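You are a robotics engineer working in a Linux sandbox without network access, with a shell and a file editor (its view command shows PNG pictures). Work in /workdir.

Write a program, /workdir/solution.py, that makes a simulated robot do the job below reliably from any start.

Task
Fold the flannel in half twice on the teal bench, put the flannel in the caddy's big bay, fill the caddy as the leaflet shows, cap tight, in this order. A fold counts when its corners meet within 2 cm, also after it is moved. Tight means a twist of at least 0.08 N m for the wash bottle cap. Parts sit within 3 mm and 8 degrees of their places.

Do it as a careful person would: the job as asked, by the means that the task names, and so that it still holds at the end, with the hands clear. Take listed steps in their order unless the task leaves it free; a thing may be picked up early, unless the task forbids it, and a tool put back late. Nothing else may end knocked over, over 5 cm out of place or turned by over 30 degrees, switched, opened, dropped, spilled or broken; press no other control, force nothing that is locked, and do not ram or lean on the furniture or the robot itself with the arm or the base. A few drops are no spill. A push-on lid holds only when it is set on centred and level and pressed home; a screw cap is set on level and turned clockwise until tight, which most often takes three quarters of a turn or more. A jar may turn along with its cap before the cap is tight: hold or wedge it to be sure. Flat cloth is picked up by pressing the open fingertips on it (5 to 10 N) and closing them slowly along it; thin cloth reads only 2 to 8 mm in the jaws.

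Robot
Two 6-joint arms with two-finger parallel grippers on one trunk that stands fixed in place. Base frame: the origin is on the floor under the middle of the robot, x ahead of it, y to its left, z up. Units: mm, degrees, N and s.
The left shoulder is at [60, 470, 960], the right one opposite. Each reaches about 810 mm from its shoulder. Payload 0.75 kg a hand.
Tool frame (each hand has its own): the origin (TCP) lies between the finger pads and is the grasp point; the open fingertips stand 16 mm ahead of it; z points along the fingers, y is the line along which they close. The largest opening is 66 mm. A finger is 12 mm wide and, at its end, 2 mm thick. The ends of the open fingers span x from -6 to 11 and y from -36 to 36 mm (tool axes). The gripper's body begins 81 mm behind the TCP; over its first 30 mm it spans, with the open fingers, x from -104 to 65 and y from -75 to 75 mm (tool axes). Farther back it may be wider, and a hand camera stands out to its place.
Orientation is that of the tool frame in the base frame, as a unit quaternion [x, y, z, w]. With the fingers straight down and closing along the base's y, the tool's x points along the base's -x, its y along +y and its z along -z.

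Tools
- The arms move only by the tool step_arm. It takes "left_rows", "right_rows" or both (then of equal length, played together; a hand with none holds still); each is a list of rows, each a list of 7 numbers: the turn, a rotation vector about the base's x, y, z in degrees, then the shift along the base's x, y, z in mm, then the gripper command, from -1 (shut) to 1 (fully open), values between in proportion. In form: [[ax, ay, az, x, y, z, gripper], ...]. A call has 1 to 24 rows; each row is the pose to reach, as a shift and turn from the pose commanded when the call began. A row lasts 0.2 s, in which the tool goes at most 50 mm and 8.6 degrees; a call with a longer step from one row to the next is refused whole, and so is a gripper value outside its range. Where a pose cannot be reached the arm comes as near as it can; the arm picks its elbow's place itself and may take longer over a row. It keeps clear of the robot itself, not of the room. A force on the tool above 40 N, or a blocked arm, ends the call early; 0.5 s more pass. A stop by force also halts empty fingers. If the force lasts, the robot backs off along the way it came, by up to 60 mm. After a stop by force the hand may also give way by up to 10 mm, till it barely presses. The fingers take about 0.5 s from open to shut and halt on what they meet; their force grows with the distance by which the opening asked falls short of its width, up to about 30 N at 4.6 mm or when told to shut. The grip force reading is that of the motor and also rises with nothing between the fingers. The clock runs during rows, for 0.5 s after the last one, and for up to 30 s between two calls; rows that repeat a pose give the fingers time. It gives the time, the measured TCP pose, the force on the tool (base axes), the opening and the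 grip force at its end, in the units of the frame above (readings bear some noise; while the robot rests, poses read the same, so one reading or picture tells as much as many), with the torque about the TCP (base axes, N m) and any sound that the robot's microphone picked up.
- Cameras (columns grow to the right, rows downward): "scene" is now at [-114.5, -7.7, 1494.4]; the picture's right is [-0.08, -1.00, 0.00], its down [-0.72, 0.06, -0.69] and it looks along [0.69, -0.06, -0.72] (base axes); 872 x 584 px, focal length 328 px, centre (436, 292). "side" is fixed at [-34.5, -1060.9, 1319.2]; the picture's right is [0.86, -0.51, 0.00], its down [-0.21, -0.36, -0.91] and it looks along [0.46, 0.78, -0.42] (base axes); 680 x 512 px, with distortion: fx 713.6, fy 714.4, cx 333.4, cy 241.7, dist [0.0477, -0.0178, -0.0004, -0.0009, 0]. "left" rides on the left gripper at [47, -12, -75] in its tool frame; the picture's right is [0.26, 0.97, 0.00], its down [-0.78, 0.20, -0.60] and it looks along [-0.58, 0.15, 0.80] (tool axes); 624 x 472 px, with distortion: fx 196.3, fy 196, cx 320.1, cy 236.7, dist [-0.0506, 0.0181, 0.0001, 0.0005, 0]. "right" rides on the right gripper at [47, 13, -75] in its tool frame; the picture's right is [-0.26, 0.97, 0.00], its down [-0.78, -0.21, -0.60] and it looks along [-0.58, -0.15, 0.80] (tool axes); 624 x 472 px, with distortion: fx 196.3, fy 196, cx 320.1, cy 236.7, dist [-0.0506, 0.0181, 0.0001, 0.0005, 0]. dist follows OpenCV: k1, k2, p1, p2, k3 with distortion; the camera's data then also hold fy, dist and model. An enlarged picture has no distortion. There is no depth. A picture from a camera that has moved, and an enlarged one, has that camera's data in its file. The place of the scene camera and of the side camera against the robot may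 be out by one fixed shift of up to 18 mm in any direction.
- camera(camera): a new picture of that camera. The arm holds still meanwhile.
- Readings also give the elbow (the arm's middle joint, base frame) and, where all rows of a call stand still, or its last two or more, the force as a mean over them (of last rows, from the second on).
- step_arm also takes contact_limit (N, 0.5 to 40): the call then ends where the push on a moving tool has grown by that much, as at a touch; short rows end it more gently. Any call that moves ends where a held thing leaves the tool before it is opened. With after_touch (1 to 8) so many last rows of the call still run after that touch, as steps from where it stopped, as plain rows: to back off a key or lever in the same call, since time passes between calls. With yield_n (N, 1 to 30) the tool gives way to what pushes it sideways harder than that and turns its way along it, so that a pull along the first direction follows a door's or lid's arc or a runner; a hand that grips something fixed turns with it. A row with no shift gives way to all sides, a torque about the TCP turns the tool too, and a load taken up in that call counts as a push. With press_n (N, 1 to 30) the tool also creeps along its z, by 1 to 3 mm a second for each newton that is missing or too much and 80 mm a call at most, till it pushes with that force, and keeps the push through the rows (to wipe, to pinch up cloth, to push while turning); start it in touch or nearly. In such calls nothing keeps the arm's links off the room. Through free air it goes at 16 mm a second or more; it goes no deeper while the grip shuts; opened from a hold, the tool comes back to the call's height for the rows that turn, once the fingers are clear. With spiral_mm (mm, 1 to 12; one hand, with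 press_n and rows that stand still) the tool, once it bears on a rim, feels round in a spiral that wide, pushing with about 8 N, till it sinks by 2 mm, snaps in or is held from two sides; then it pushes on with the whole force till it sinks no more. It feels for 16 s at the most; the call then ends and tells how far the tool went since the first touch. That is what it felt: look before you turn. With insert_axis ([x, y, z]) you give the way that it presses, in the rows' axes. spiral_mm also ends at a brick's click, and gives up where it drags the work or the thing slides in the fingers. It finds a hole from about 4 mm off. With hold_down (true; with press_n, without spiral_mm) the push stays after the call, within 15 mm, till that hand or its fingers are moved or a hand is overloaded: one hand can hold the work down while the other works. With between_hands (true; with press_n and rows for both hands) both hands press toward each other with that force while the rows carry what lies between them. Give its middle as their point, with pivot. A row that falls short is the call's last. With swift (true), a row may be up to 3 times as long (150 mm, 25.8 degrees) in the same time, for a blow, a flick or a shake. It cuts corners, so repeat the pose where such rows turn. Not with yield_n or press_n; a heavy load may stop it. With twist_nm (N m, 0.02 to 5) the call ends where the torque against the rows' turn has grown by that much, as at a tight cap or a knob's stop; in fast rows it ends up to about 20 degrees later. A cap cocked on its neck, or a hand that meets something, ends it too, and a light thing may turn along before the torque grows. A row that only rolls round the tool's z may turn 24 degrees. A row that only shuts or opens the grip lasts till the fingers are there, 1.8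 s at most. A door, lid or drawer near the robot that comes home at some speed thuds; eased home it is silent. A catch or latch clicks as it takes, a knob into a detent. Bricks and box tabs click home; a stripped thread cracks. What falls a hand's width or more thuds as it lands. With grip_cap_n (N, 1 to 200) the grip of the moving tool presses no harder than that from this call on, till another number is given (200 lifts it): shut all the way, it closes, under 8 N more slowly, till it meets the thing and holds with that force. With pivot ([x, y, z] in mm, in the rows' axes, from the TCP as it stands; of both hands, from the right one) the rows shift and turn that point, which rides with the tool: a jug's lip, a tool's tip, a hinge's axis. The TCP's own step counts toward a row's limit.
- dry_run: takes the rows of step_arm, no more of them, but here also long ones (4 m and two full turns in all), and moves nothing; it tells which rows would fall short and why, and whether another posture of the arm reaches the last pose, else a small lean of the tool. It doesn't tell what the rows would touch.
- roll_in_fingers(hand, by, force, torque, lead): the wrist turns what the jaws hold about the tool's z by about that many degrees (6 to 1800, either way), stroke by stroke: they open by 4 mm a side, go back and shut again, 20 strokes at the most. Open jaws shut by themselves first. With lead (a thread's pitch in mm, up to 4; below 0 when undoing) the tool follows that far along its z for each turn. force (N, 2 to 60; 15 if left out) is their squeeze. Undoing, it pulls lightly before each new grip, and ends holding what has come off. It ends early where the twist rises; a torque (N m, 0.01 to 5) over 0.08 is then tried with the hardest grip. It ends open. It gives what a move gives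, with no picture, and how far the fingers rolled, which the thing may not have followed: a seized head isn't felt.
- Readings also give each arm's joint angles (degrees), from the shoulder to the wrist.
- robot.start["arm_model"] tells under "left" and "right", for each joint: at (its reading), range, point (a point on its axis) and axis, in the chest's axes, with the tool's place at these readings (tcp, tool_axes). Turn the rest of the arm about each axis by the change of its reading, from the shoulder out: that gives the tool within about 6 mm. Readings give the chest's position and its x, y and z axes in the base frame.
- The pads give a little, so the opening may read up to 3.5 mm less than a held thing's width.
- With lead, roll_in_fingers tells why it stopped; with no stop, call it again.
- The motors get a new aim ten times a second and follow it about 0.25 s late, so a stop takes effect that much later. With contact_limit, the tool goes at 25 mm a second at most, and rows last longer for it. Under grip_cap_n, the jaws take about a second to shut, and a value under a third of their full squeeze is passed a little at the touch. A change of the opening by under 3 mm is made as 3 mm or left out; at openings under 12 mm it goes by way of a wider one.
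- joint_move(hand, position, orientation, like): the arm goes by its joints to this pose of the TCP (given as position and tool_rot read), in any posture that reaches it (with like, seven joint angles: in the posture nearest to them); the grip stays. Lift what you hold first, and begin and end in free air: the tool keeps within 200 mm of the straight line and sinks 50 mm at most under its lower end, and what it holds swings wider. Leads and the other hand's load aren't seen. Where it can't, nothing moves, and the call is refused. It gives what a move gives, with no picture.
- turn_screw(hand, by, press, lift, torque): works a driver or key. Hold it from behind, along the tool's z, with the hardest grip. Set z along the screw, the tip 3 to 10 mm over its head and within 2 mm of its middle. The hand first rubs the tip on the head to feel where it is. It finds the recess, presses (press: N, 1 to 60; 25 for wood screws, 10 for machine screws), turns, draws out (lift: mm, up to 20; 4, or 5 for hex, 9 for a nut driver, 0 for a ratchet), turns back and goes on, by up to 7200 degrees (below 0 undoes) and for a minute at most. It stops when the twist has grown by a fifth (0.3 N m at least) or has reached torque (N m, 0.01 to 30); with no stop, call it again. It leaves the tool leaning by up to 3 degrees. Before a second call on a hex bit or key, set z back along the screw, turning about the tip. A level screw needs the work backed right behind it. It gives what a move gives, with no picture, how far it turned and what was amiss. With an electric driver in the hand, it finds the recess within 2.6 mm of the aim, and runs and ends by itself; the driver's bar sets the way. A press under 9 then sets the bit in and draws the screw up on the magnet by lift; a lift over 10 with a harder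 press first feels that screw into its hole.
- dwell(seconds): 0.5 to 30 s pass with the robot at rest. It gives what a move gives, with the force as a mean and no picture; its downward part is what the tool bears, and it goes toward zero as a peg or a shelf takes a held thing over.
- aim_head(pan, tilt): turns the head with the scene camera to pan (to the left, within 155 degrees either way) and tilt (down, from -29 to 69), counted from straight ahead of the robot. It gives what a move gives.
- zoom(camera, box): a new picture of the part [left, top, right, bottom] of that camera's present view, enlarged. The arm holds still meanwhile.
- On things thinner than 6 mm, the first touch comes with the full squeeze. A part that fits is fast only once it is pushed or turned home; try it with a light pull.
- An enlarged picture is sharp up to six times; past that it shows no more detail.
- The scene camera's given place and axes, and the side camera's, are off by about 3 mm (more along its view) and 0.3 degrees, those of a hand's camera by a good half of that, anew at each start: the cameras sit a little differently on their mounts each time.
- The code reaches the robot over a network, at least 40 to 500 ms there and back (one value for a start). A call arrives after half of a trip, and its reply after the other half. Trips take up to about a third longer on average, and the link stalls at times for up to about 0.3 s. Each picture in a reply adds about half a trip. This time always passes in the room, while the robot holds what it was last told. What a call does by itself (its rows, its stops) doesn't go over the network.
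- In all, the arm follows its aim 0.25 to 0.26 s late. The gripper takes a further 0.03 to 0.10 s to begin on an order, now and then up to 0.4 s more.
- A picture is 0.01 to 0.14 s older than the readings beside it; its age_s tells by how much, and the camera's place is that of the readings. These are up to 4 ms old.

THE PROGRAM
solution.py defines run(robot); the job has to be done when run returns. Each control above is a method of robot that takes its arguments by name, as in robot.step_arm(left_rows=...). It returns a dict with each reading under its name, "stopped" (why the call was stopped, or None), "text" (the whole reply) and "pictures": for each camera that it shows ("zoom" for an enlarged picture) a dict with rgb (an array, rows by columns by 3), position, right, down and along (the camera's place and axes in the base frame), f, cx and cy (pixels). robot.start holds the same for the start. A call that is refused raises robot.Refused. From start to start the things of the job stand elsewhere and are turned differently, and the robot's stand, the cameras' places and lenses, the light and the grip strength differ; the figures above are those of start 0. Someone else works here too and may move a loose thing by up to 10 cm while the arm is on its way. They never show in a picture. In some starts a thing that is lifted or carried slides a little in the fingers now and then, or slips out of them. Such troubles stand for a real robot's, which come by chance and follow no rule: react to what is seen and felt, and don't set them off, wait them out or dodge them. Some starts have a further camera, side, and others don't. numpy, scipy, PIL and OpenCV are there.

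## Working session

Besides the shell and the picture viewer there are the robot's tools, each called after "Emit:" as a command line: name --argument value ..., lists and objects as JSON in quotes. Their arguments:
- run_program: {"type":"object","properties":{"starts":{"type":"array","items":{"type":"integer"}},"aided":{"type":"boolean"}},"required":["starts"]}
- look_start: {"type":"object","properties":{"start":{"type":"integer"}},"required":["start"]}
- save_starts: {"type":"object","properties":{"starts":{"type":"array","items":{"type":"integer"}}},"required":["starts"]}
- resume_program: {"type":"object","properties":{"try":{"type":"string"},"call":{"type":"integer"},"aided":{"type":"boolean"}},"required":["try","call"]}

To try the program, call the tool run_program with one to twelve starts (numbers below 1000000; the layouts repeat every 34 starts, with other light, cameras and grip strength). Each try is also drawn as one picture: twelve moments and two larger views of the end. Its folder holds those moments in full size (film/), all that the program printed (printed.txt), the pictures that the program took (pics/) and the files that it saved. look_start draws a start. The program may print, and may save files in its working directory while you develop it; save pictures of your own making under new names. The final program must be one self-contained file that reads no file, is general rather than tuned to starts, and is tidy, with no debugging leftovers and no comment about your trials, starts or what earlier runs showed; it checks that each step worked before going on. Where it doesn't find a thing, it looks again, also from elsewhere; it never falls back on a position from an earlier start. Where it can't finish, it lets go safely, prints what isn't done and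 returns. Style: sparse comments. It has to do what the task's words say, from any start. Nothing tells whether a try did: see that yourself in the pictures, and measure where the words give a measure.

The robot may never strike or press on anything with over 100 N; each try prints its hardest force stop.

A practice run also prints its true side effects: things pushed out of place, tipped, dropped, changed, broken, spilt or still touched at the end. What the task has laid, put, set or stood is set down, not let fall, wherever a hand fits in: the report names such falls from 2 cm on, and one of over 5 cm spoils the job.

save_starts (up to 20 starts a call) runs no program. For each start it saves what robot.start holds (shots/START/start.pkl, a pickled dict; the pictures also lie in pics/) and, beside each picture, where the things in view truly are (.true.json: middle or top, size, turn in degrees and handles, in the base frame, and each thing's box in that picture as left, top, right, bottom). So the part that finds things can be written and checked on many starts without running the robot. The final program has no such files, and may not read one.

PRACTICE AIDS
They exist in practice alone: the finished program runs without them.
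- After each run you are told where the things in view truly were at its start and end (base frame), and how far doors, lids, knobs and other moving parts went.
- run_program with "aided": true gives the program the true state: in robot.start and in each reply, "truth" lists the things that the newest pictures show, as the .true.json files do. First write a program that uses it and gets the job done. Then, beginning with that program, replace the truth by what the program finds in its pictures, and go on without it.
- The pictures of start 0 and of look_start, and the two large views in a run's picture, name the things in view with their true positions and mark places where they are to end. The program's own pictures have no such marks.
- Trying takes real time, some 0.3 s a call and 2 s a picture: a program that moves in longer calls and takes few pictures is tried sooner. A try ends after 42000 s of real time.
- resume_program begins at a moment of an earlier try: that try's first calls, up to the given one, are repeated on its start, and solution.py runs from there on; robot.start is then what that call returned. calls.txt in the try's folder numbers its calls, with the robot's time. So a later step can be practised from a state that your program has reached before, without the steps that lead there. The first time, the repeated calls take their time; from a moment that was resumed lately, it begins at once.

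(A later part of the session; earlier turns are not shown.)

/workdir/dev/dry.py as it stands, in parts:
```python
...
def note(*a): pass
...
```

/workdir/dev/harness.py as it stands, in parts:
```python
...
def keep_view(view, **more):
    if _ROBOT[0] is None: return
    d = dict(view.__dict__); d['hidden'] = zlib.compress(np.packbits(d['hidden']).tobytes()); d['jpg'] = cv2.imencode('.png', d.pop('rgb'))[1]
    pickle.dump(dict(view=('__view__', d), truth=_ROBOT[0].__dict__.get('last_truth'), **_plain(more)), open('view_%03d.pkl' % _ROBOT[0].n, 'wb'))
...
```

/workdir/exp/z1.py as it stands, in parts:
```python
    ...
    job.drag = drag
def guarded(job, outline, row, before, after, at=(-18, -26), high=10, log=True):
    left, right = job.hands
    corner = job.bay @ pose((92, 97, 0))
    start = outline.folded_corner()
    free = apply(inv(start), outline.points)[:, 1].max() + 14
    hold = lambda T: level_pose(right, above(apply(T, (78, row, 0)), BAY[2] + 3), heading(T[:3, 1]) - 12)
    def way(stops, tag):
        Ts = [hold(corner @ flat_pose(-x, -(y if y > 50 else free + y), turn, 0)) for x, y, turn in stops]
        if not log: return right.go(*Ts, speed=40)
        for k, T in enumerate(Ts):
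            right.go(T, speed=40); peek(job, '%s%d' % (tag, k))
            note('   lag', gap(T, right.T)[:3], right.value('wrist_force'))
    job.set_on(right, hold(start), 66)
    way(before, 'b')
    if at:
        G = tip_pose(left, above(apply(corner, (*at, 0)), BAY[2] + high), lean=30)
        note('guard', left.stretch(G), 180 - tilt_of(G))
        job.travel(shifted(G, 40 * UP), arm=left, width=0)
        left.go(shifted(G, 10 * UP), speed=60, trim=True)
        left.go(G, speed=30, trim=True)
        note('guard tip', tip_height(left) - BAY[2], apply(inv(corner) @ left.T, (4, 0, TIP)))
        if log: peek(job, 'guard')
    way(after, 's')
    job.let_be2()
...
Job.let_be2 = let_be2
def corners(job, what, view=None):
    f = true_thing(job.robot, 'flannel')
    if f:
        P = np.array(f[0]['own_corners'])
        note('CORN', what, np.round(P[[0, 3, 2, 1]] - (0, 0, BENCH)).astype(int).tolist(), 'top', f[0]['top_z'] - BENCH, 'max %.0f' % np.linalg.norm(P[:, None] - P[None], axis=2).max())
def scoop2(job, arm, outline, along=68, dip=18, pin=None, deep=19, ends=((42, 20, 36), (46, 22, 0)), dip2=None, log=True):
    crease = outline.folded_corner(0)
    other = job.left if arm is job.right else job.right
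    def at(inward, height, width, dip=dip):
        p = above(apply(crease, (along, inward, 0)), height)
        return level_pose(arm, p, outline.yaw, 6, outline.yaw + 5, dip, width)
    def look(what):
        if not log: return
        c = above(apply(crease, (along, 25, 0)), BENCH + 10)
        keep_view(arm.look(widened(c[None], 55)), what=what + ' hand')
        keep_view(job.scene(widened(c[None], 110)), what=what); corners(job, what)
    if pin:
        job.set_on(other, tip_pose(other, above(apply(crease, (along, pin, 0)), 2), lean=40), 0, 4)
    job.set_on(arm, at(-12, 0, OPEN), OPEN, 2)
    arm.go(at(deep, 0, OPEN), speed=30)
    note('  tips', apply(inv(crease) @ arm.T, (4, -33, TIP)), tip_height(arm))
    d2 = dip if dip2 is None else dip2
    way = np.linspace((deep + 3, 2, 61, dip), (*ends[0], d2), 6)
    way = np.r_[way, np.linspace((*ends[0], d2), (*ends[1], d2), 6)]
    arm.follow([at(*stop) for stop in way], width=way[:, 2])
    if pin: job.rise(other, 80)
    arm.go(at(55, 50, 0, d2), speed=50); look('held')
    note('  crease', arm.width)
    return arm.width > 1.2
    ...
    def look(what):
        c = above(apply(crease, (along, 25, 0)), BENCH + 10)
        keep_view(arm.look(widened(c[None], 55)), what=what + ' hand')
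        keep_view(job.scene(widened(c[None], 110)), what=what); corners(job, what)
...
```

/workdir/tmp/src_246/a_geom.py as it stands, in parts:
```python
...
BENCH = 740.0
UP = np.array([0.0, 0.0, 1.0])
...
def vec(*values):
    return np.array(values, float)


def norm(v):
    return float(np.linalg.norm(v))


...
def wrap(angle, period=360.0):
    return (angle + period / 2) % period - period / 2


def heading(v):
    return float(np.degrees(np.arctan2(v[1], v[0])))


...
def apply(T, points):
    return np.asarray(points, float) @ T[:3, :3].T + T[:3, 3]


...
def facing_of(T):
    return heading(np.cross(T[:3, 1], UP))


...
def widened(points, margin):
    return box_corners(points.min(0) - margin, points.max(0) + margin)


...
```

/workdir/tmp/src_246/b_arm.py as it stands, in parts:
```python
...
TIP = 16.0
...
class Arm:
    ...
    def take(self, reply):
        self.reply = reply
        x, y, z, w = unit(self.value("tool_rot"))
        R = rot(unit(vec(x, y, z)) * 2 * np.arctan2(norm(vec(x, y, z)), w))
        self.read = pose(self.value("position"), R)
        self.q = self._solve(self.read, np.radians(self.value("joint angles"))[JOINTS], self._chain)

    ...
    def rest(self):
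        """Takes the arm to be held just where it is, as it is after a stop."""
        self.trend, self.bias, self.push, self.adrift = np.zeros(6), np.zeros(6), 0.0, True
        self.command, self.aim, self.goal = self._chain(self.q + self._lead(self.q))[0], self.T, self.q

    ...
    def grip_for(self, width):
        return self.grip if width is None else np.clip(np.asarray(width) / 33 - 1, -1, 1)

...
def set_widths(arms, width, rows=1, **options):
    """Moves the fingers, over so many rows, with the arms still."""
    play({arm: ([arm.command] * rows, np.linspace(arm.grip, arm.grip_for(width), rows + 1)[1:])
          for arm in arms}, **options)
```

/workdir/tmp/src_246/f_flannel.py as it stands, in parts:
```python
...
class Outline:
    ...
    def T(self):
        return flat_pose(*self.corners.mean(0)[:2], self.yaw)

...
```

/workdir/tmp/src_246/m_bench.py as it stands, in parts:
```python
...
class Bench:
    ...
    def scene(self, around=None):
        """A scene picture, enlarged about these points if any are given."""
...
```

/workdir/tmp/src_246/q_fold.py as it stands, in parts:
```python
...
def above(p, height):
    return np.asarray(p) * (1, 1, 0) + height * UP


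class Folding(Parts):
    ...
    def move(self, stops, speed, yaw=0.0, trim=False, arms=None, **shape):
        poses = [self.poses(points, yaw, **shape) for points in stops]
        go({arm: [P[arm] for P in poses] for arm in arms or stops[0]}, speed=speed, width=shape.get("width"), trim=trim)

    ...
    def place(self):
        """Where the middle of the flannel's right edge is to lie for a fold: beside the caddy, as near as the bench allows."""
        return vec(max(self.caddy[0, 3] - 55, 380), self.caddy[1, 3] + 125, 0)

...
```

```bash
cd /workdir; cat src/b_arm.py
```

```text
# ---------------------------------------------------------------- arms

JOINTS = [0, 1, 3, 4, 5, 6]
LINKS, REACH = 606.0, 597.0
WRIST = 200.0
TIP = 16.0
OPEN = 66.0
STIFFNESS = vec(250e3, 500e3, 400e3, 60e3, 150e3, 20e3)
# Unknowns of an arm: joint zeros, foot shift and turn, camera mount shift and turn, sag.
DOUBT = np.r_[[2 * DEG] * 6, 11, 11, 5, [0.35 * DEG] * 3, [0.5] * 3, [0.25 * DEG] * 3, [0.3 * DEG] * 2]


class Arm:
    """One arm, moved in the bench's frame. It learns how its readings differ from where it truly is."""

    def __init__(self, robot, side):
        self.robot, self.side, self.reply = robot, side, robot.start
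        model = robot.start["arm_model"][side]
        chest = np.array(robot.start["chest position"], float)
        self.home = np.radians(model["at"])[JOINTS]
        self.limits = np.radians(model["range"])[JOINTS]
        self.limits[2, 0] = 19 * DEG
        self.points = np.array(model["point"], float)[JOINTS] + chest
        self.axes = unit(np.array(model["axis"], float)[JOINTS])
        self.tool = pose(np.array(model["tcp"]) + chest, square_up(np.array(model["tool_axes"]).T))
        self.shoulder = self.points[1]
        self.error = np.zeros(len(DOUBT))
        self.error_cov = np.diag(DOUBT ** 2)
        self.sightings = []
        self.grip = 1.0
        self.take(robot.start)
        self.wide = View(robot.start["pictures"][side])
        self.mounts, self.lenses = [inv(self.read) @ self.wide.told], []
        self.lens = self.mounts[0]
        self.find_fingers(self.wide)
        self.rest()

    def _chain(self, q):
        R, t = np.eye(3), np.zeros(3)
        points, axes = np.zeros((6, 3)), np.zeros((6, 3))
        for j in range(6):
            points[j], axes[j] = R @ self.points[j] + t, R @ self.axes[j]
            turn = rot(axes[j] * (q[j] - self.home[j]))
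            R, t = turn @ R, turn @ (t - points[j]) + points[j]
        T = pose(t, R) @ self.tool
        return T, np.r_[np.cross(axes, T[:3, 3] - points).T, axes.T], points

    def _true(self, q, error=None):
        e = self.error if error is None else error
        T, J, points = self._chain(q)
        out = [norm((points[4] - points[j])[:2]) / 500 for j in (1, 2)]
        T, J, _ = self._chain(q + e[:6] + np.r_[0, e[18:20] * out, 0, 0, 0])
        foot = pose(self.shoulder + e[6:9], rot(e[9:12])) @ pose(-self.shoulder)
        return foot @ T, J

    def _solve(self, T, q, forward):
        """The joint angles, on from q, that come nearest to this pose."""
        (low, high), tried = self.limits.T, []
        for _ in range(30):
            now, J = forward(q)[:2]
            miss = gap(T, now) * vec(1, 1, 1, 200, 200, 200)
            tried.append((norm(miss), q))
            if norm(miss) < 0.01:
                break
            J = J * vec(1, 1, 1, 200, 200, 200)[:, None]
            for _ in range(3):
                step = np.linalg.solve(J.T @ J + 4 * np.eye(6), J.T @ miss)
                blocked = (q <= low) & (step < 0) | (q >= high) & (step > 0)
                if not blocked.any():
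                    break
                J[:, blocked] = 0
            q = np.clip(q + step * 0.4 / max(np.abs(step).max(), 0.4), low, high)
        return min(tried, key=lambda pair: pair[0])[1]

    def take(self, reply):
        self.reply = reply
        x, y, z, w = unit(self.value("tool_rot"))
        R = rot(unit(vec(x, y, z)) * 2 * np.arctan2(norm(vec(x, y, z)), w))
        self.read = pose(self.value("position"), R)
        self.q = self._solve(self.read, np.radians(self.value("joint angles"))[JOINTS], self._chain)

    def value(self, name):
        return np.array(self.reply[f"{self.side}_{name}"], float)

    @property
    def T(self):
        return self._true(self.q)[0] @ inv(self._chain(self.q)[0]) @ self.read

    @property
    def facing(self):
        return facing_of(self.aim)

    @property
    def roll(self):
        return wrap(self.facing - self.bearing(self.aim[:3, 3]))

    @property
    def width(self):
        return float(self.value("width"))

    def stretch(self, T):
        """How far beyond reach this tool pose lies (negative: within). Low down, the shoulder's range shortens it."""
        to = apply(T, (0, 0, -WRIST)) - self.shoulder - self.error[6:9]
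        kink = 77.2 * DEG - self.limits[1, 1] - self.error[1] - np.arcsin(to[2] / norm(to))
        return norm(to) - min(REACH, LINKS * np.cos(max(kink, 0)))

    def bend(self, T):
        """By how many degrees the wrist is bent in this tool pose: in all, and downward."""
        to = apply(T, (0, 0, -WRIST)) - self.shoulder
        rise = np.arcsin(to[2] / norm(to)) - np.arccos(min(norm(to) / LINKS, 1))
        along, under = (T[:3, 2] @ (toward(heading(to)) * np.cos(a) + UP * np.sin(a)) for a in (rise, rise - np.pi / 2))
        return np.degrees(np.arccos(along)), np.degrees(np.arctan2(under, along))

    def bearing(self, p):
        return heading(np.asarray(p)[:2] - self.shoulder[:2])

    # Seeing

    def _camera(self, q, error):
        return self._true(q, error)[0] @ self.lens @ pose(error[12:15], rot(error[15:18]))

    def _camera_slopes(self, q):
        T = self._camera(q, self.error)
        return T, np.stack([gap(self._camera(q, self.error + d), T) / d.sum()
                            for d in np.diag(DOUBT * 0.01)], 1)

    def camera_cov(self):
        H = self._camera_slopes(self.q)[1]
        return H @ self.error_cov @ H.T + spread(0.5, 0.15)

    def placed(self, view):
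        view.tool = self.T
        view.T = view.tool @ self.lens @ pose(self.error[12:15], rot(self.error[15:18]))
        return view

    def look(self, around=None):
        """A picture from the hand, enlarged about these points if any are given."""
        if around is None:
            picture = self.robot.camera(camera=self.side)["pictures"][self.side]
        else:
            box = self.placed(copy.copy(self.wide)).box_about(around)
            picture = self.robot.zoom(camera=self.side, box=box)["pictures"]["zoom"]
        view = View(picture)
        self.mounts = self.mounts[-30:] + [inv(self.read) @ view.told]
        self.read = view.told @ inv(mean_pose(self.mounts))
        self.q = self._solve(self.read, self.q, self._chain)
        self.placed(view)
        for side in (-1, 1):
            for part in FINGER:
                view.hide(apply(view.tool, (part + vec(0, self.width / 2, 0)) * vec(1, side, 1)))
        return view

    def find_fingers(self, view):
        lens = fit_fingers(view, mean_pose(self.mounts), self.width)
        if lens is not None:
            self.lenses.append(lens)
            self.lens = mean_pose(self.lenses)

    def learn(self, camera, cov):
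        """Takes in that the camera, at the present joint readings, truly stands at this pose."""
        self.sightings.append((self.q.copy(), camera, np.linalg.inv(cov + spread(0.3, 0.08))))
        for _ in range(3):
            A, b = np.diag(DOUBT ** -2), -self.error / DOUBT ** 2
            for q, seen, weight in self.sightings:
                T, H = self._camera_slopes(q)
                miss = gap(seen, T)
                weight = weight / (1 + (miss @ weight @ miss / 60 if _ else 0))
                A, b = A + H.T @ weight @ H, b + H.T @ weight @ miss
            self.error_cov = np.linalg.inv(A)
            self.error = self.error + self.error_cov @ b
        self.aim = self._true(self.goal)[0]

    # Moving

    def _lead(self, q):
        """How far each joint's command has to lead it: by its sag, by its friction on the side it moves to,
        and by what it gives under the tool's downward push."""
        T, J, points = self._chain(q)
        out = norm(((T[:3, 3] + points[4]) / 2 - self.shoulder)[:2])
        low = vec(-0.32, 0.1 - 0.0042 * out, -0.92, -0.04, -0.17, -0.2)
        high = vec(0.3, 0.28 - 0.0014 * out, -0.14, 0.08, 0.12, 0.25)
        return ((high + low) + self.trend * (high - low)) / 2 * DEG + self.bias - self.push * J[2] / STIFFNESS

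    def rest(self):
        """Takes the arm to be held just where it is, as it is after a stop."""
        self.trend, self.bias, self.push, self.adrift = np.zeros(6), np.zeros(6), 0.0, True
        self.command, self.aim, self.goal = self._chain(self.q + self._lead(self.q))[0], self.T, self.q

    def sync(self):
        """In free air: sets the commanded pose outright, if a stop has left it unknown, and bends a straight elbow."""
        if not self.adrift:
            return
        self.rest()
        T = self.commands([self.raised(self.aim, -99)])[0]
        half = rotvec_of(T[:3, :3]) / 2
        quaternion = np.r_[unit(half) * np.sin(norm(half)), np.cos(norm(half))]
        try:
            self.take(self.robot.joint_move(hand=self.side, position=T[:3, 3].tolist(), orientation=quaternion.tolist(),
                                             like=self.value("joint angles").tolist()))
        except self.robot.Refused:
            return self.rest()
        self.command, self.aim, self.goal, self.adrift = T, self.T, self.q, False

    def commands(self, path, trim=False):
        """The commands that take the tool along these poses. With trim, the last move's miss is made up for."""
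        q, commands = self.q, []
        if path[-1][2, 3] > self.aim[2, 3] + 8:
            self.push = 0.0
        for T in path:
            goal = self._solve(T, q, self._true)
            trend = np.clip(self.trend + (goal - q) / (0.08 * DEG), -1, 1)
            if trim and not commands:
                gain = np.where(trend * self.trend > 0, 1.0, 0.55) * vec(0.7, 0.7, 0.65, 0.45, 0.45, 0.45)
                self.bias = np.clip(self.bias + gain * (self.goal - q), -1.5 * DEG, 1.5 * DEG)
            self.bias = self.bias * np.exp(-np.abs(goal - q).max() / (40 * DEG))
            q, self.trend = goal, trend
            commands.append(self.holding(q))
        self.aim, self.goal = path[-1], q
        return commands

    def holding(self, q):
        aim = q + self._lead(q)
        aim[2] = max(aim[2], 15 * DEG)
        return self._chain(aim)[0]

    def follow(self, path, width=None, trim=False, **options):
        """Plays tool poses, one a row."""
        play({self: (self.commands(path, trim), self.grip_for(width))}, **options)

    def grip_for(self, width):
        return self.grip if width is None else np.clip(np.asarray(width) / 33 - 1, -1, 1)

    def go(self, *stops, **options):
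        go({self: stops}, **options)

    def raised(self, T, height):
        """T lifted to at least this height over the bench, and drawn in if it has to be."""
        T = shifted(T, UP * max(BENCH + height - T[2, 3], 0))
        while self.stretch(T) > 0:
            T = shifted(T, -2 * toward(self.bearing(T[:3, 3])))
        return T

    def arc(self, start, end, step=130.0):
        """Poses from start to end on an arc about the shoulder, so as to stay within reach and not wind or flip the wrist."""
        def unswung(T):
            way = self.bearing(T[:3, 3])
            turn = rot(UP * -way * DEG)
            roll = wrap(facing_of(T) - way)
            return vec(way, roll), pose(turn @ (T[:3, 3] - self.shoulder), rot(UP * -roll * DEG) @ turn @ T[:3, :3])

        (a, A), (b, B) = unswung(start), unswung(end)
        count = int(max(norm(end[:3, 3] - start[:3, 3]), 3 * abs(b - a)[1], 200 * norm(gap(B, A)[3:])) / step) + 1
        poses, least = [], min(20, self.bend(start)[1] - 1, self.bend(end)[1] - 1)
        for s in np.linspace(0, 1, count + 1):
            (way, roll), T = (a + (b - a) * s) * DEG, nudged(A, gap(B, A) * s)
            T = pose(self.shoulder + rot(UP * way) @ T[:3, 3], rot(UP * (way + roll)) @ T[:3, :3])
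            while self.bend(T)[1] < least:
                T[:3, :3] = rot(toward(way / DEG + 90) * 2 * DEG) @ T[:3, :3]
            poses.append(self.raised(T, -99))
        return poses[:-1] + [end]

    def swing(self, T, speed=230.0, **options):
        self.go(*self.arc(self.aim, T)[1:], speed=speed, **options)

    def settle(self, T, point=(0, 0, 0), within=0.8, depth=1.2, turn=1.0, tries=6):
        """Corrects the pose until this point of the tool lies so near to where T would have it."""
        for left in range(tries, -1, -1):
            now = self.T
            miss, twist = apply(T, point) - apply(now, point), gap(T, now)[3:]
            near = norm(miss[:2]) <= within and abs(miss[2]) <= depth and norm(twist) <= turn * DEG
            note('   settle', miss, twist / DEG)  #dev
            if near or not left:
                return near
            R = rot(twist * np.clip(2 * norm(twist) / (turn * DEG) - 1, 0, 1)) @ now[:3, :3]
            miss[2] *= np.clip(2 * abs(miss[2]) / depth - 1, 0, 1)
            goal = pose(apply(now, point) + miss - R @ np.asarray(point, float), R)
            self.follow([goal], trim=True)

    def set_width(self, width, rows=1, **options):
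        set_widths([self], width, rows, **options)


def play(moves, **options):
    """Sends commanded poses and grips, the same number for each arm."""
    arms = list(moves)
    count = len(moves[arms[0]][0])
    rows = {arm: [] for arm in arms}
    last = {arm: arm.command for arm in arms}
    for k in range(count):
        steps = {arm: gap(moves[arm][0][k], last[arm]) for arm in arms}
        parts = int(max(max(norm(d[:3]) / 49, norm(d[3:]) / (8.4 * DEG)) for d in steps.values())) + 1
        for arm in arms:
            grip = np.broadcast_to(moves[arm][1], count)[k]
            rows[arm] += [(nudged(last[arm], steps[arm] * (i + 1) / parts), grip) for i in range(parts)]
            last[arm] = moves[arm][0][k]
    for first in range(0, len(rows[arms[0]]), 24):
        call = {}
        for arm in arms:
            batch = [(gap(T, arm.command), grip) for T, grip in rows[arm][first:first + 24]]
            call[f"{arm.side}_rows"] = [[float(v) for v in (*np.degrees(d[3:]), *d[:3], grip)] for d, grip in batch]
        reply = arms[0].robot.step_arm(**call, **options)
        stop = reply["stopped"] or next((name for name in reply if "out of reach" in name), None)
        for arm in arms:
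            arm.take(reply)
            arm.command, arm.grip = rows[arm][first:first + 24][-1]
            if norm(gap(arm.command, arm.read) * vec(1, 1, 1, 200, 200, 200)) > 70:
                stop = stop or f"the {arm.side} hand did not get there"
        if stop:
            for arm in arms:
                arm.rest()
            raise Stopped(stop)


def go(stops, speed=200.0, width=None, trim=False, **options):
    """Moves each arm in straight lines through its tool poses, in step, easing out at the last."""
    paths = {arm: [arm.aim] for arm in stops}
    legs = list(zip(*stops.values()))
    for leg in legs:
        steps = {arm: gap(T, paths[arm][-1]) for arm, T in zip(stops, leg)}
        shift, turn = (max(norm(d[part]) for d in steps.values()) for part in (slice(3), slice(3, 6)))
        count = int(max(shift / (0.2 * speed), turn / (min(7.5, speed / 15) * DEG))) + 1
        shares = np.arange(1, count + 1) / count
        if leg is legs[-1] and max(shift, 200 * turn) / count > 10:
            shares = np.r_[shares[:-1], 1 - 0.4 / count, 1 - 0.12 / count, 1 - 0.02 / count, 1]
        for arm, path in paths.items():
            path += [nudged(path[-1], steps[arm] * s) for s in shares]
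    play({arm: (arm.commands(path[1:], trim), arm.grip_for(width)) for arm, path in paths.items()}, **options)


def set_widths(arms, width, rows=1, **options):
    """Moves the fingers, over so many rows, with the arms still."""
    play({arm: ([arm.command] * rows, np.linspace(arm.grip, arm.grip_for(width), rows + 1)[1:])
          for arm in arms}, **options)
```

```bash
cd /workdir; cp exp/z_base.py exp/z_base_old.py; python3 - <<'E'
s=open('/workdir/exp/z_base.py').read()
i=s.index('def guarded(job'); j=s.index('def corners(job'); k=s.index('def scoop2(job')
s=s[:i]+s[j:k]+'''
def snap(job, what, hands=True):
    c = np.mean([apply(a.T, (4, 0, TIP)) for a in job.hands], 0); c[2] = (c[2] + BENCH) / 2
    keep_view(job.scene(widened(c[None], 125)), what=what); corners(job, what)
    note('   w', [a.width for a in job.hands], [(apply(a.T, (4, 0, TIP)) - BENCH * UP).round().tolist() for a in job.hands])
    if hands:
        for a in job.hands: keep_view(a.look(), what=what + a.side)
def fold_from_pinch(job, layers=2):
    self = job
    points = {a: apply(a.T, (4, 0, TIP)) for a in job.hands}
    yaw = np.mean([wrap(heading(a.T[:3, 1]) + 180 * (a is job.right)) for a in job.hands]); note('yaw', yaw)
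    snap(job, 'pinched')
    apart = norm((points[self.left] - points[self.right])[:2])
    x, y = self.place[0], self.place[1] + 32
    x = min(x + 80, self.right.shoulder[0] + np.sqrt(700 ** 2 - (y - self.right.shoulder[1]) ** 2))
    def at(back, height):
        return {self.left: vec(x - back, y + apart, height), self.right: vec(x - back, y, height)}
    self.move([{arm: above(p, height) for arm, p in points.items()} for height in (60,)], 80, yaw); snap(job, 'h60')
    self.move([{arm: above(p, height) for arm, p in points.items()} for height in (160,)], 80, yaw); snap(job, 'h160')
    self.move([at(168, 155)], 80); snap(job, 'back')
    self.move([at(153, 138), at(103, 108)], 80); snap(job, 'half')
    self.move([at(55, 64), at(14, 18), at(0, 3 + 3 * layers)], 80)
    set_widths(self.hands, 28, 2)
    self.move([at(-6, 35), at(0, 70)], 60, width=28); snap(job, 'laid')
def wake(job):
    for arm in job.hands:
        arm.take(job.robot.start); arm.grip = arm.grip_for(arm.width if arm.width > 12 else 0); arm.rest(); arm.adrift = False
'''
open('/workdir/exp/z_base.py','w').write(s)
E
cat > dev/vy.sh <<'E'
#!/bin/bash
cd /workdir
cat > /tmp/x.py <<G
def experiment(job):
    $2
G
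cat exp/z_base.py /tmp/x.py > exp/z1.py; ./build.py exp/z1.py runs/$1
E
chmod +x dev/vy.sh; grep -n "def hand_pose" -A12 src/*.py; grep -n "def facing_of" -A6 src/*.py; cat dev/kv.py; cat src/f_flannel.py
```

```text
src/a_geom.py:119:def hand_pose(p, facing, lean=0.0, lean_to=None):
src/a_geom.py-120-    """Fingers down with the camera looking toward facing; the tips lean out toward lean_to."""
src/a_geom.py-121-    R = rot(UP * facing * DEG) @ np.diag([-1.0, 1.0, -1.0])
src/a_geom.py-122-    way = toward(facing if lean_to is None else lean_to)
src/a_geom.py-123-    return pose(p, rot(np.cross(way, UP) * lean * DEG) @ R)
src/a_geom.py-124-
src/a_geom.py-125-
src/a_geom.py-126-def facing_of(T):
src/a_geom.py-127-    return heading(np.cross(T[:3, 1], UP))
src/a_geom.py-128-
src/a_geom.py-129-
src/a_geom.py-130-class View:
src/a_geom.py-131-    """A picture with its camera."""
src/a_geom.py:126:def facing_of(T):
src/a_geom.py-127-    return heading(np.cross(T[:3, 1], UP))
src/a_geom.py-128-
src/a_geom.py-129-
src/a_geom.py-130-class View:
src/a_geom.py-131-    """A picture with its camera."""
src/a_geom.py-132-
# kv.py RUN_start cols width calls...   montage of kept views
from lib import *
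r,s=sys.argv[1].split('_'); cols,w=int(sys.argv[2]),int(sys.argv[3])
sel=sys.argv[4:]
calls=[int(a) for a in sel if a.isdigit()] or None; whats=[a for a in sel if not a.isdigit()]
ims=[];names=[]
for v,k in kept_views(int(r),int(s),calls):
    if whats and k.get('what') not in whats: continue
    im=bgr(v.rgb)
    for key,col in (('guess',(255,0,0)),('seen',(0,255,0)),('marks',(0,255,255)),('ends',(255,0,255)),('lines',(255,255,255))):
        p=k.get(key)
        if p is not None and np.shape(p)[-1]==3:
            for u in v.project(np.reshape(p,(-1,3))): cv2.circle(im,tuple(int(a) for a in u),1 if key=='lines' else 4,col,-1)
    ims.append(cv2.resize(im,(w,int(w*.7)),interpolation=cv2.INTER_AREA)); names.append(k['file'][-7:-4]+' '+str(k.get('what')))
save(montage(ims,cols,names,1.0)); print(len(ims))
# ---------------------------------------------------------------- seeing the flannel

HALF = 151.5
SQUARE = np.array([[-1, 1, 0], [-1, -1, 0], [1, -1, 0], [1, 1, 0]], float)


def redness(view):
    way, strength, _ = tones(view)
    return strength * np.cos(way * DEG)


def flannel_points(view, low, high, height, least=0.45, step=1.0):
    """The points of the bench's plan that the flannel covers within these bounds."""
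    plan = Plan(low, high, step)
    red, valid = plan.warp(view, BENCH + height, redness(view))
    labels, count = ndimage.label(closed(ndimage.binary_opening((red > least) & valid), 7 / step))
    sizes = np.bincount(labels.ravel())[1:]
    points = plan.xy[labels == sizes.argmax() + 1] if count else np.zeros((0, 2))
    return np.c_[points, np.full(len(points), BENCH)]


class Outline:
    """The flannel's outline: its pose, half sizes, and corners from near left round by near right."""

    def __init__(self, points):
        middle, size, turn = cv2.minAreaRect(points[:, :2].astype(np.float32))
        local = apply(inv(flat_pose(*middle, wrap(turn, 90))), points)
        self.points, self.half = points, np.ptp(local, axis=0) / 2
        self.corners, self.steady = points[(local @ SQUARE.T).argmax(0)], False

    @property
    def yaw(self):
        near_left, near_right, far_right, far_left = self.corners
        return heading(far_left + far_right - near_left - near_right + np.cross(near_left + far_left - near_right - far_right, UP))

    @property
    def T(self):
        return flat_pose(*self.corners.mean(0)[:2], self.yaw)

    def measures(self, short, long, within):
        return np.abs(2 * np.sort(self.half[:2]) - (short, long)).max() < within

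    def folded_corner(self, out=45):
        """For the packet: a frame where its creases meet, with x toward the open side and y toward the loose ends.
        The second crease is taken so far out from its middle."""
        x, y, _ = apply(inv(self.T), self.points).T
        return self.T @ pose((x[np.abs(y - 38) < 6].min(), y[np.abs(x - out) < 10].min(), 0))

    def creases_from(self, corner):
        """For the packet with its loose corners at this frame: how far back along its x and y the creases lie."""
        x, y, _ = -apply(inv(corner), self.points).T
        return vec(x[np.abs(y - y.min() - 35) < 8].max(), y[np.abs(x - x.min() - 42) < 8].max())

    def turn_to_hems(self, red):
        """For the packet: renumbers the corners so that the loose ones, where the points' redness shows the hems, come last."""
        def hem(out, along):
            return np.median([red[(np.abs(along - at) < 3) & (out > 40)].max(initial=0) for at in range(-45, 46, 9)])

        x, y, _ = apply(inv(self.T), self.points).T
        quarters = round((45 - heading(np.sign([hem(x, y) - hem(-x, y), hem(y, x) - hem(-y, x)]))) / 90)
        self.corners, self.half[:2] = np.roll(self.corners, quarters, 0), np.roll(self.half[:2], quarters)

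    def complete(self):
        """Makes up, from the other three, a corner of the open flannel whose tip is hidden."""
        excess = self.corners.T @ (1, -1, 1, -1)
        for k in (0, 2):
            if excess @ unit(self.corners[k - 2] - self.corners[k]) > 3:
                self.corners[k] -= excess


def line_near(view, guess, ahead, within):
    """Where a cream line that runs square to ahead passes near guess; None if none shows."""
    steps = np.arange(-within - 8, within + 8.1, 0.5)
    pixels = view.project(guess + steps[:, None, None] * ahead + np.arange(-12, 13)[:, None] * np.cross(UP, ahead))
    red = np.ma.masked_array(view.pick(redness(view), pixels), ~view.sees(pixels, 1))
    profile = np.ma.median(np.ma.masked_less(red, 0.1), 1)
    dips = ndimage.gaussian_filter1d((np.ma.median(profile) - profile).filled(0), 4) * (np.abs(steps) <= within)
    near = (dips > dips.max() / 2) & (np.abs(steps - steps[dips.argmax()]) < 8)
    return guess + ahead * steps[near].mean() if dips.max() > 0.12 else None
```

```bash
cd /workdir; python3 - <<'E'
s=open('/workdir/exp/z_base.py').read()
s=s.replace("wrap(heading(a.T[:3, 1]) + 180 * (a is job.right))","wrap(facing_of(a.T) + 90 * np.sign(a.shoulder[1]))")
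open('/workdir/exp/z_base.py','w').write(s)
E
dev/vy.sh 247_start1084/ck_cal.pkl 'wake(job); fold_from_pinch(job)'
```

```text
resume at call 31
2367 lines
```

Emit:
resume_program --try "246_start1084" --call 99 --aided true

```text
start 1084: the program ran to its end; ended at 230 s after 25 calls; force stops 0; side effects: none; picture: runs/248_start1084/film.png
truly, at the start (base frame, mm): flannel middle [443.0, 256.0, 741.0], its own corners [[252.0, 368.0, 741.0], [329.0, 76.0, 741.0], [624.0, 148.0, 741.0], [547.0, 440.0, 743.0]], 100% lying open; teal bench top [570.0, 30.0, 740.0], turned -90.0 degrees; caddy's big bay top [501.0, -120.0, 748.0], turned -90.0 degrees; velvet record brush middle [661.0, -369.0, 758.0], turned -31.0 degrees; record wash bottle middle [372.0, -451.0, 780.0], turned -60.0 degrees; record weight middle [388.0, -341.0, 758.0], turned 41.0 degrees; spindle adapter middle [523.0, -446.0, 749.0], turned -149.0 degrees; spindle adapter middle [617.0, -278.0, 749.0], turned 58.0 degrees; stylus brush middle [275.0, -323.0, 760.0], turned -61.0 degrees; wash bottle cap middle [372.0, -264.0, 749.0], turned 17.0 degrees; record care caddy middle [435.0, -120.0, 761.0], turned -90.0 degrees; leaflet middle [749.0, 38.0, 873.0], turned -100.0 degrees; brush stand middle [545.0, -285.0, 749.0], turned -180.0 degrees
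truly, at the end (base frame, mm): flannel middle [410.0, 88.0, 747.0], its own corners [[378.0, 189.0, 741.0], [328.0, 146.0, 744.0], [326.0, 148.0, 742.0], [333.0, 157.0, 742.0]], 29% lying open; teal bench top [570.0, 30.0, 740.0], turned -90.0 degrees; caddy's big bay top [501.0, -120.0, 748.0], turned -90.0 degrees; velvet record brush middle [661.0, -369.0, 758.0], turned -31.0 degrees; record wash bottle middle [372.0, -451.0, 780.0], turned -60.0 degrees; record weight middle [388.0, -341.0, 758.0], turned 41.0 degrees; spindle adapter middle [523.0, -446.0, 749.0], turned -149.0 degrees; spindle adapter middle [617.0, -278.0, 749.0], turned 58.0 degrees; stylus brush middle [275.0, -323.0, 760.0], turned -61.0 degrees; wash bottle cap middle [372.0, -264.0, 749.0], turned 17.0 degrees; record care caddy middle [435.0, -120.0, 761.0], turned -90.0 degrees; leaflet middle [749.0, 38.0, 873.0], turned -100.0 degrees; brush stand middle [545.0, -285.0, 749.0], turned -180.0 degrees
```

```bash
cd /workdir; dev/vy.sh 247_start1083/ck_cal.pkl 'wake(job); fold_from_pinch(job)'
```

```text
resume at call 31
2367 lines
```

Emit:
resume_program --try "246_start1083" --call 125 --aided true

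```text
start 1083: the program ran to its end; ended at 305 s after 25 calls; force stops 0; side effects: none; picture: runs/249_start1083/film.png
truly, at the start (base frame, mm): flannel middle [504.0, 295.0, 741.0], its own corners [[400.0, 491.0, 741.0], [312.0, 202.0, 741.0], [600.0, 107.0, 741.0], [689.0, 396.0, 743.0]], 100% lying open; teal bench top [620.0, 80.0, 740.0], turned -90.0 degrees; caddy's big bay top [551.0, -70.0, 748.0], turned -90.0 degrees; velvet record brush middle [423.0, -326.0, 758.0], turned -174.0 degrees; record wash bottle middle [437.0, -256.0, 780.0], turned 109.0 degrees; record weight middle [337.0, -250.0, 758.0], turned -115.0 degrees; spindle adapter middle [545.0, -431.0, 749.0], turned 11.0 degrees; spindle adapter middle [527.0, -244.0, 749.0], turned -9.0 degrees; stylus brush middle [650.0, -312.0, 760.0], turned -111.0 degrees; wash bottle cap middle [413.0, -438.0, 749.0], turned -100.0 degrees; brush stand middle [595.0, -235.0, 749.0], turned 180.0 degrees; record care caddy middle [485.0, -70.0, 761.0], turned -90.0 degrees
truly, at the end (base frame, mm): flannel middle [429.0, 119.0, 748.0], its own corners [[384.0, 220.0, 741.0], [382.0, 217.0, 742.0], [320.0, 139.0, 741.0], [389.0, 104.0, 741.0]], 31% lying open; teal bench top [620.0, 80.0, 740.0], turned -90.0 degrees; caddy's big bay top [551.0, -70.0, 748.0], turned -90.0 degrees; velvet record brush middle [423.0, -326.0, 758.0], turned -174.0 degrees; record wash bottle middle [437.0, -256.0, 780.0], turned 109.0 degrees; record weight middle [337.0, -250.0, 758.0], turned -115.0 degrees; spindle adapter middle [545.0, -431.0, 749.0], turned 11.0 degrees; spindle adapter middle [527.0, -244.0, 749.0], turned -9.0 degrees; stylus brush middle [650.0,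 -312.0, 760.0], turned -111.0 degrees; wash bottle cap middle [413.0, -438.0, 749.0], turned -100.0 degrees; record care caddy middle [485.0, -70.0, 761.0], turned -90.0 degrees; brush stand middle [595.0, -235.0, 749.0], turned 180.0 degrees; leaflet middle [826.0, -43.0, 873.0], turned -82.0 degrees
```

```bash
cd /workdir/dev; cat ../runs/248*/notes.txt ../runs/249*/notes.txt | cut -c1-200; python3 kv.py 248_1084 3 520
```

```text
[31 206s] yaw 6.45
[32 206s] CORN pinched [[487, 184, 1], [519, 155, 1], [249, 126, 1], [252, 129, 2]] top 26.00 max 272
[32 206s]    w [4.0, 2.8] [[381.0, 141.0, 5.0], [388.0, 39.0, 6.0]]
[36 210s] CORN h60 [[457, 188, 1], [491, 162, 1], [271, 131, 1], [275, 133, 2]] top 81.00 max 222
[36 210s]    w [4.0, 2.8] [[378.0, 140.0, 60.0], [386.0, 39.0, 60.0]]
[40 213s] CORN h160 [[395, 178, 51], [392, 152, 24], [371, 137, 22], [370, 135, 29]] top 181.00 max 56
[40 213s]    w [4.0, 2.8] [[377.0, 141.0, 162.0], [386.0, 37.0, 161.0]]
[44 217s] CORN back [[316, 179, 46], [306, 153, 19], [283, 139, 17], [282, 137, 23]] top 177.00 max 59
[44 217s]    w [4.0, 2.8] [[290.0, 144.0, 157.0], [290.0, 41.0, 158.0]]
[48 220s] CORN half [[370, 180, 1], [312, 149, 1], [297, 141, 1], [300, 141, 3]] top 127.00 max 83
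[48 220s]    w [4.0, 2.8] [[353.0, 144.0, 108.0], [353.0, 41.0, 107.0]]
[54 229s] CORN laid [[378, 189, 1], [333, 157, 2], [326, 148, 2], [328, 146, 4]] top 29.00 max 66
[54 229s]    w [28.0, 27.8] [[472.0, 145.0, 72.0], [474.0, 40.0, 72.0]]
[56 229s] END wall 74.21 cpu 0.90
[31 279s] yaw 5.20
[32 279s] CORN pinched [[554, 196, 2], [561, 181, 1], [314, 194, 1], [333, 203, 1]] top 33.00 max 247
[32 279s]    w [8.4, 2.8] [[430.0, 166.0, 6.0], [432.0, 72.0, 9.0]]
[36 282s] CORN h60 [[525, 198, 1], [533, 182, 1], [350, 200, 1], [370, 205, 1]] top 92.00 max 184
[36 282s]    w [8.4, 2.8] [[432.0, 165.0, 66.0], [432.0, 74.0, 67.0]]
[40 286s] CORN h160 [[431, 189, 40], [435, 157, 20], [420, 179, 40], [421, 189, 58]] top 191.00 max 52
[40 286s]    w [8.4, 2.8] [[430.0, 163.0, 165.0], [431.0, 74.0, 168.0]]
[44 291s] CORN back [[321, 211, 39], [351, 117, 1], [299, 130, 1], [311, 206, 53]] top 188.00 max 111
[44 291s]    w [8.4, 2.8] [[316.0, 178.0, 162.0], [316.0, 90.0, 162.0]]
[48 295s] CORN half [[370, 214, 1], [352, 124, 1], [302, 137, 1], [348, 204, 9]] top 140.00 max 103
[48 295s]    w [8.4, 2.8] [[381.0, 179.0, 113.0], [378.0, 90.0, 113.0]]
[54 304s] CORN laid [[384, 220, 1], [389, 104, 1], [320, 139, 1], [382, 217, 2]] top 37.00 max 116
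[54 304s]    w [28.4, 27.8] [[498.0, 179.0, 75.0], [497.0, 91.0, 84.0]]
[56 304s] END wall 66.30 cpu 0.91
18
```

View /workdir/tmp/a.png

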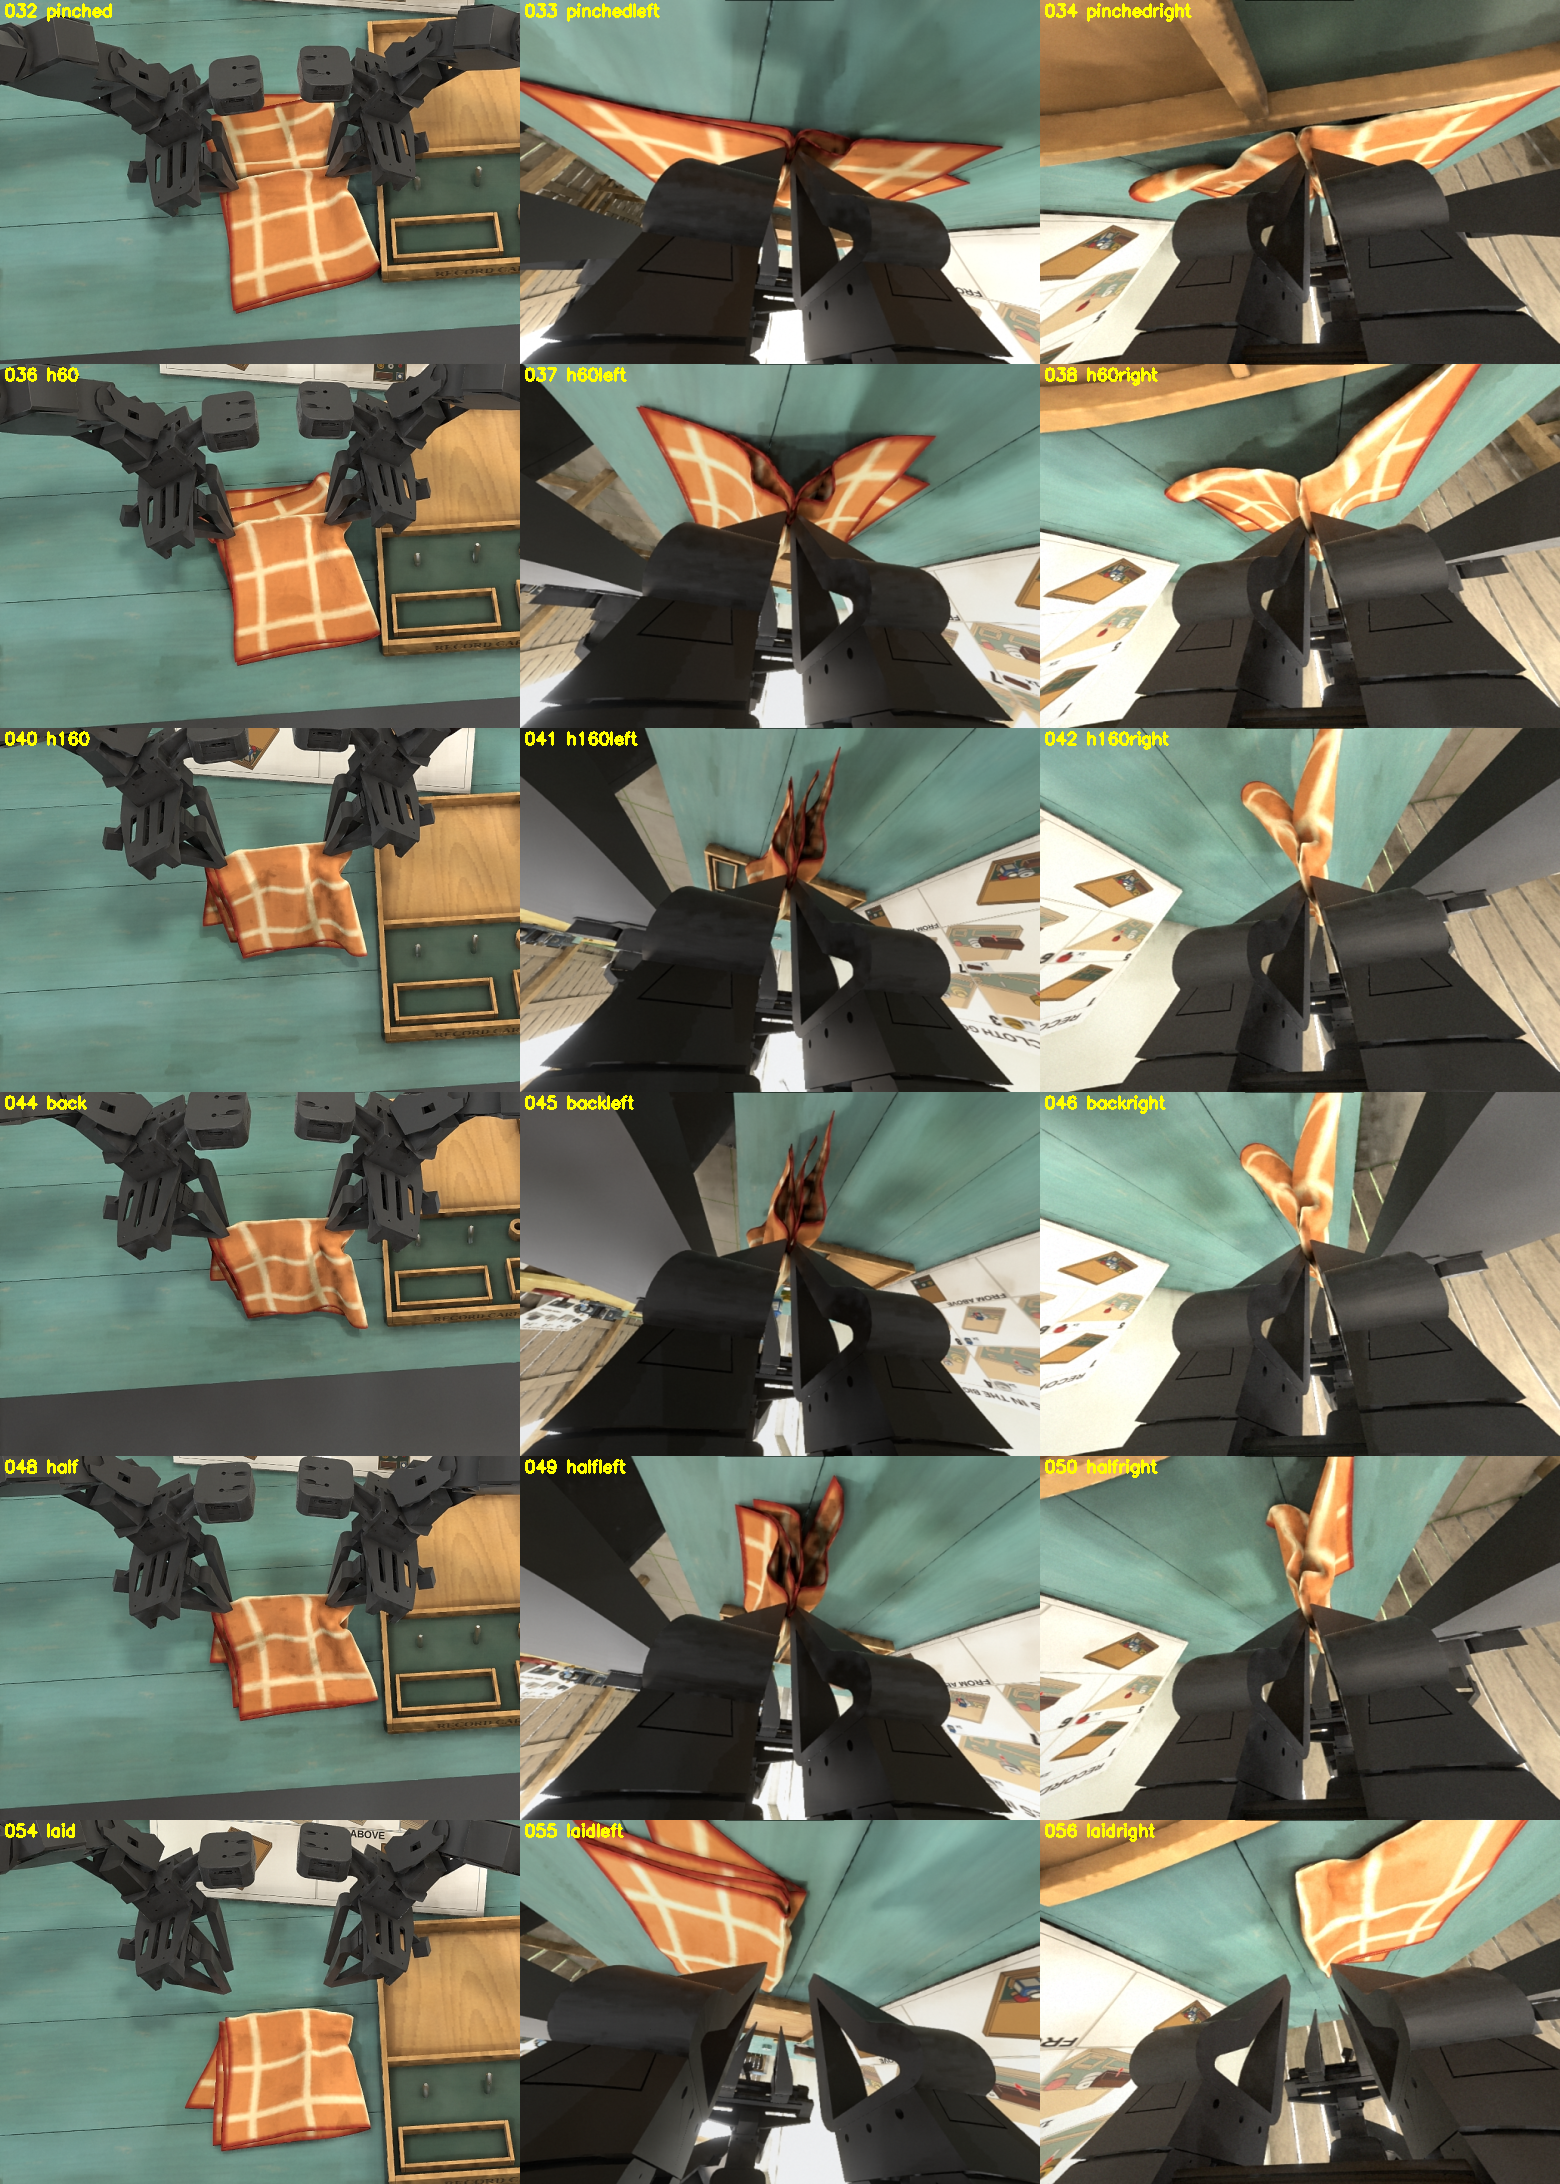

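```bash
cd /workdir/dev; python3 kv.py 249_1083 3 460 32 33 34 36 37 38 40 41 42 44 45 46
```

```text
12
```

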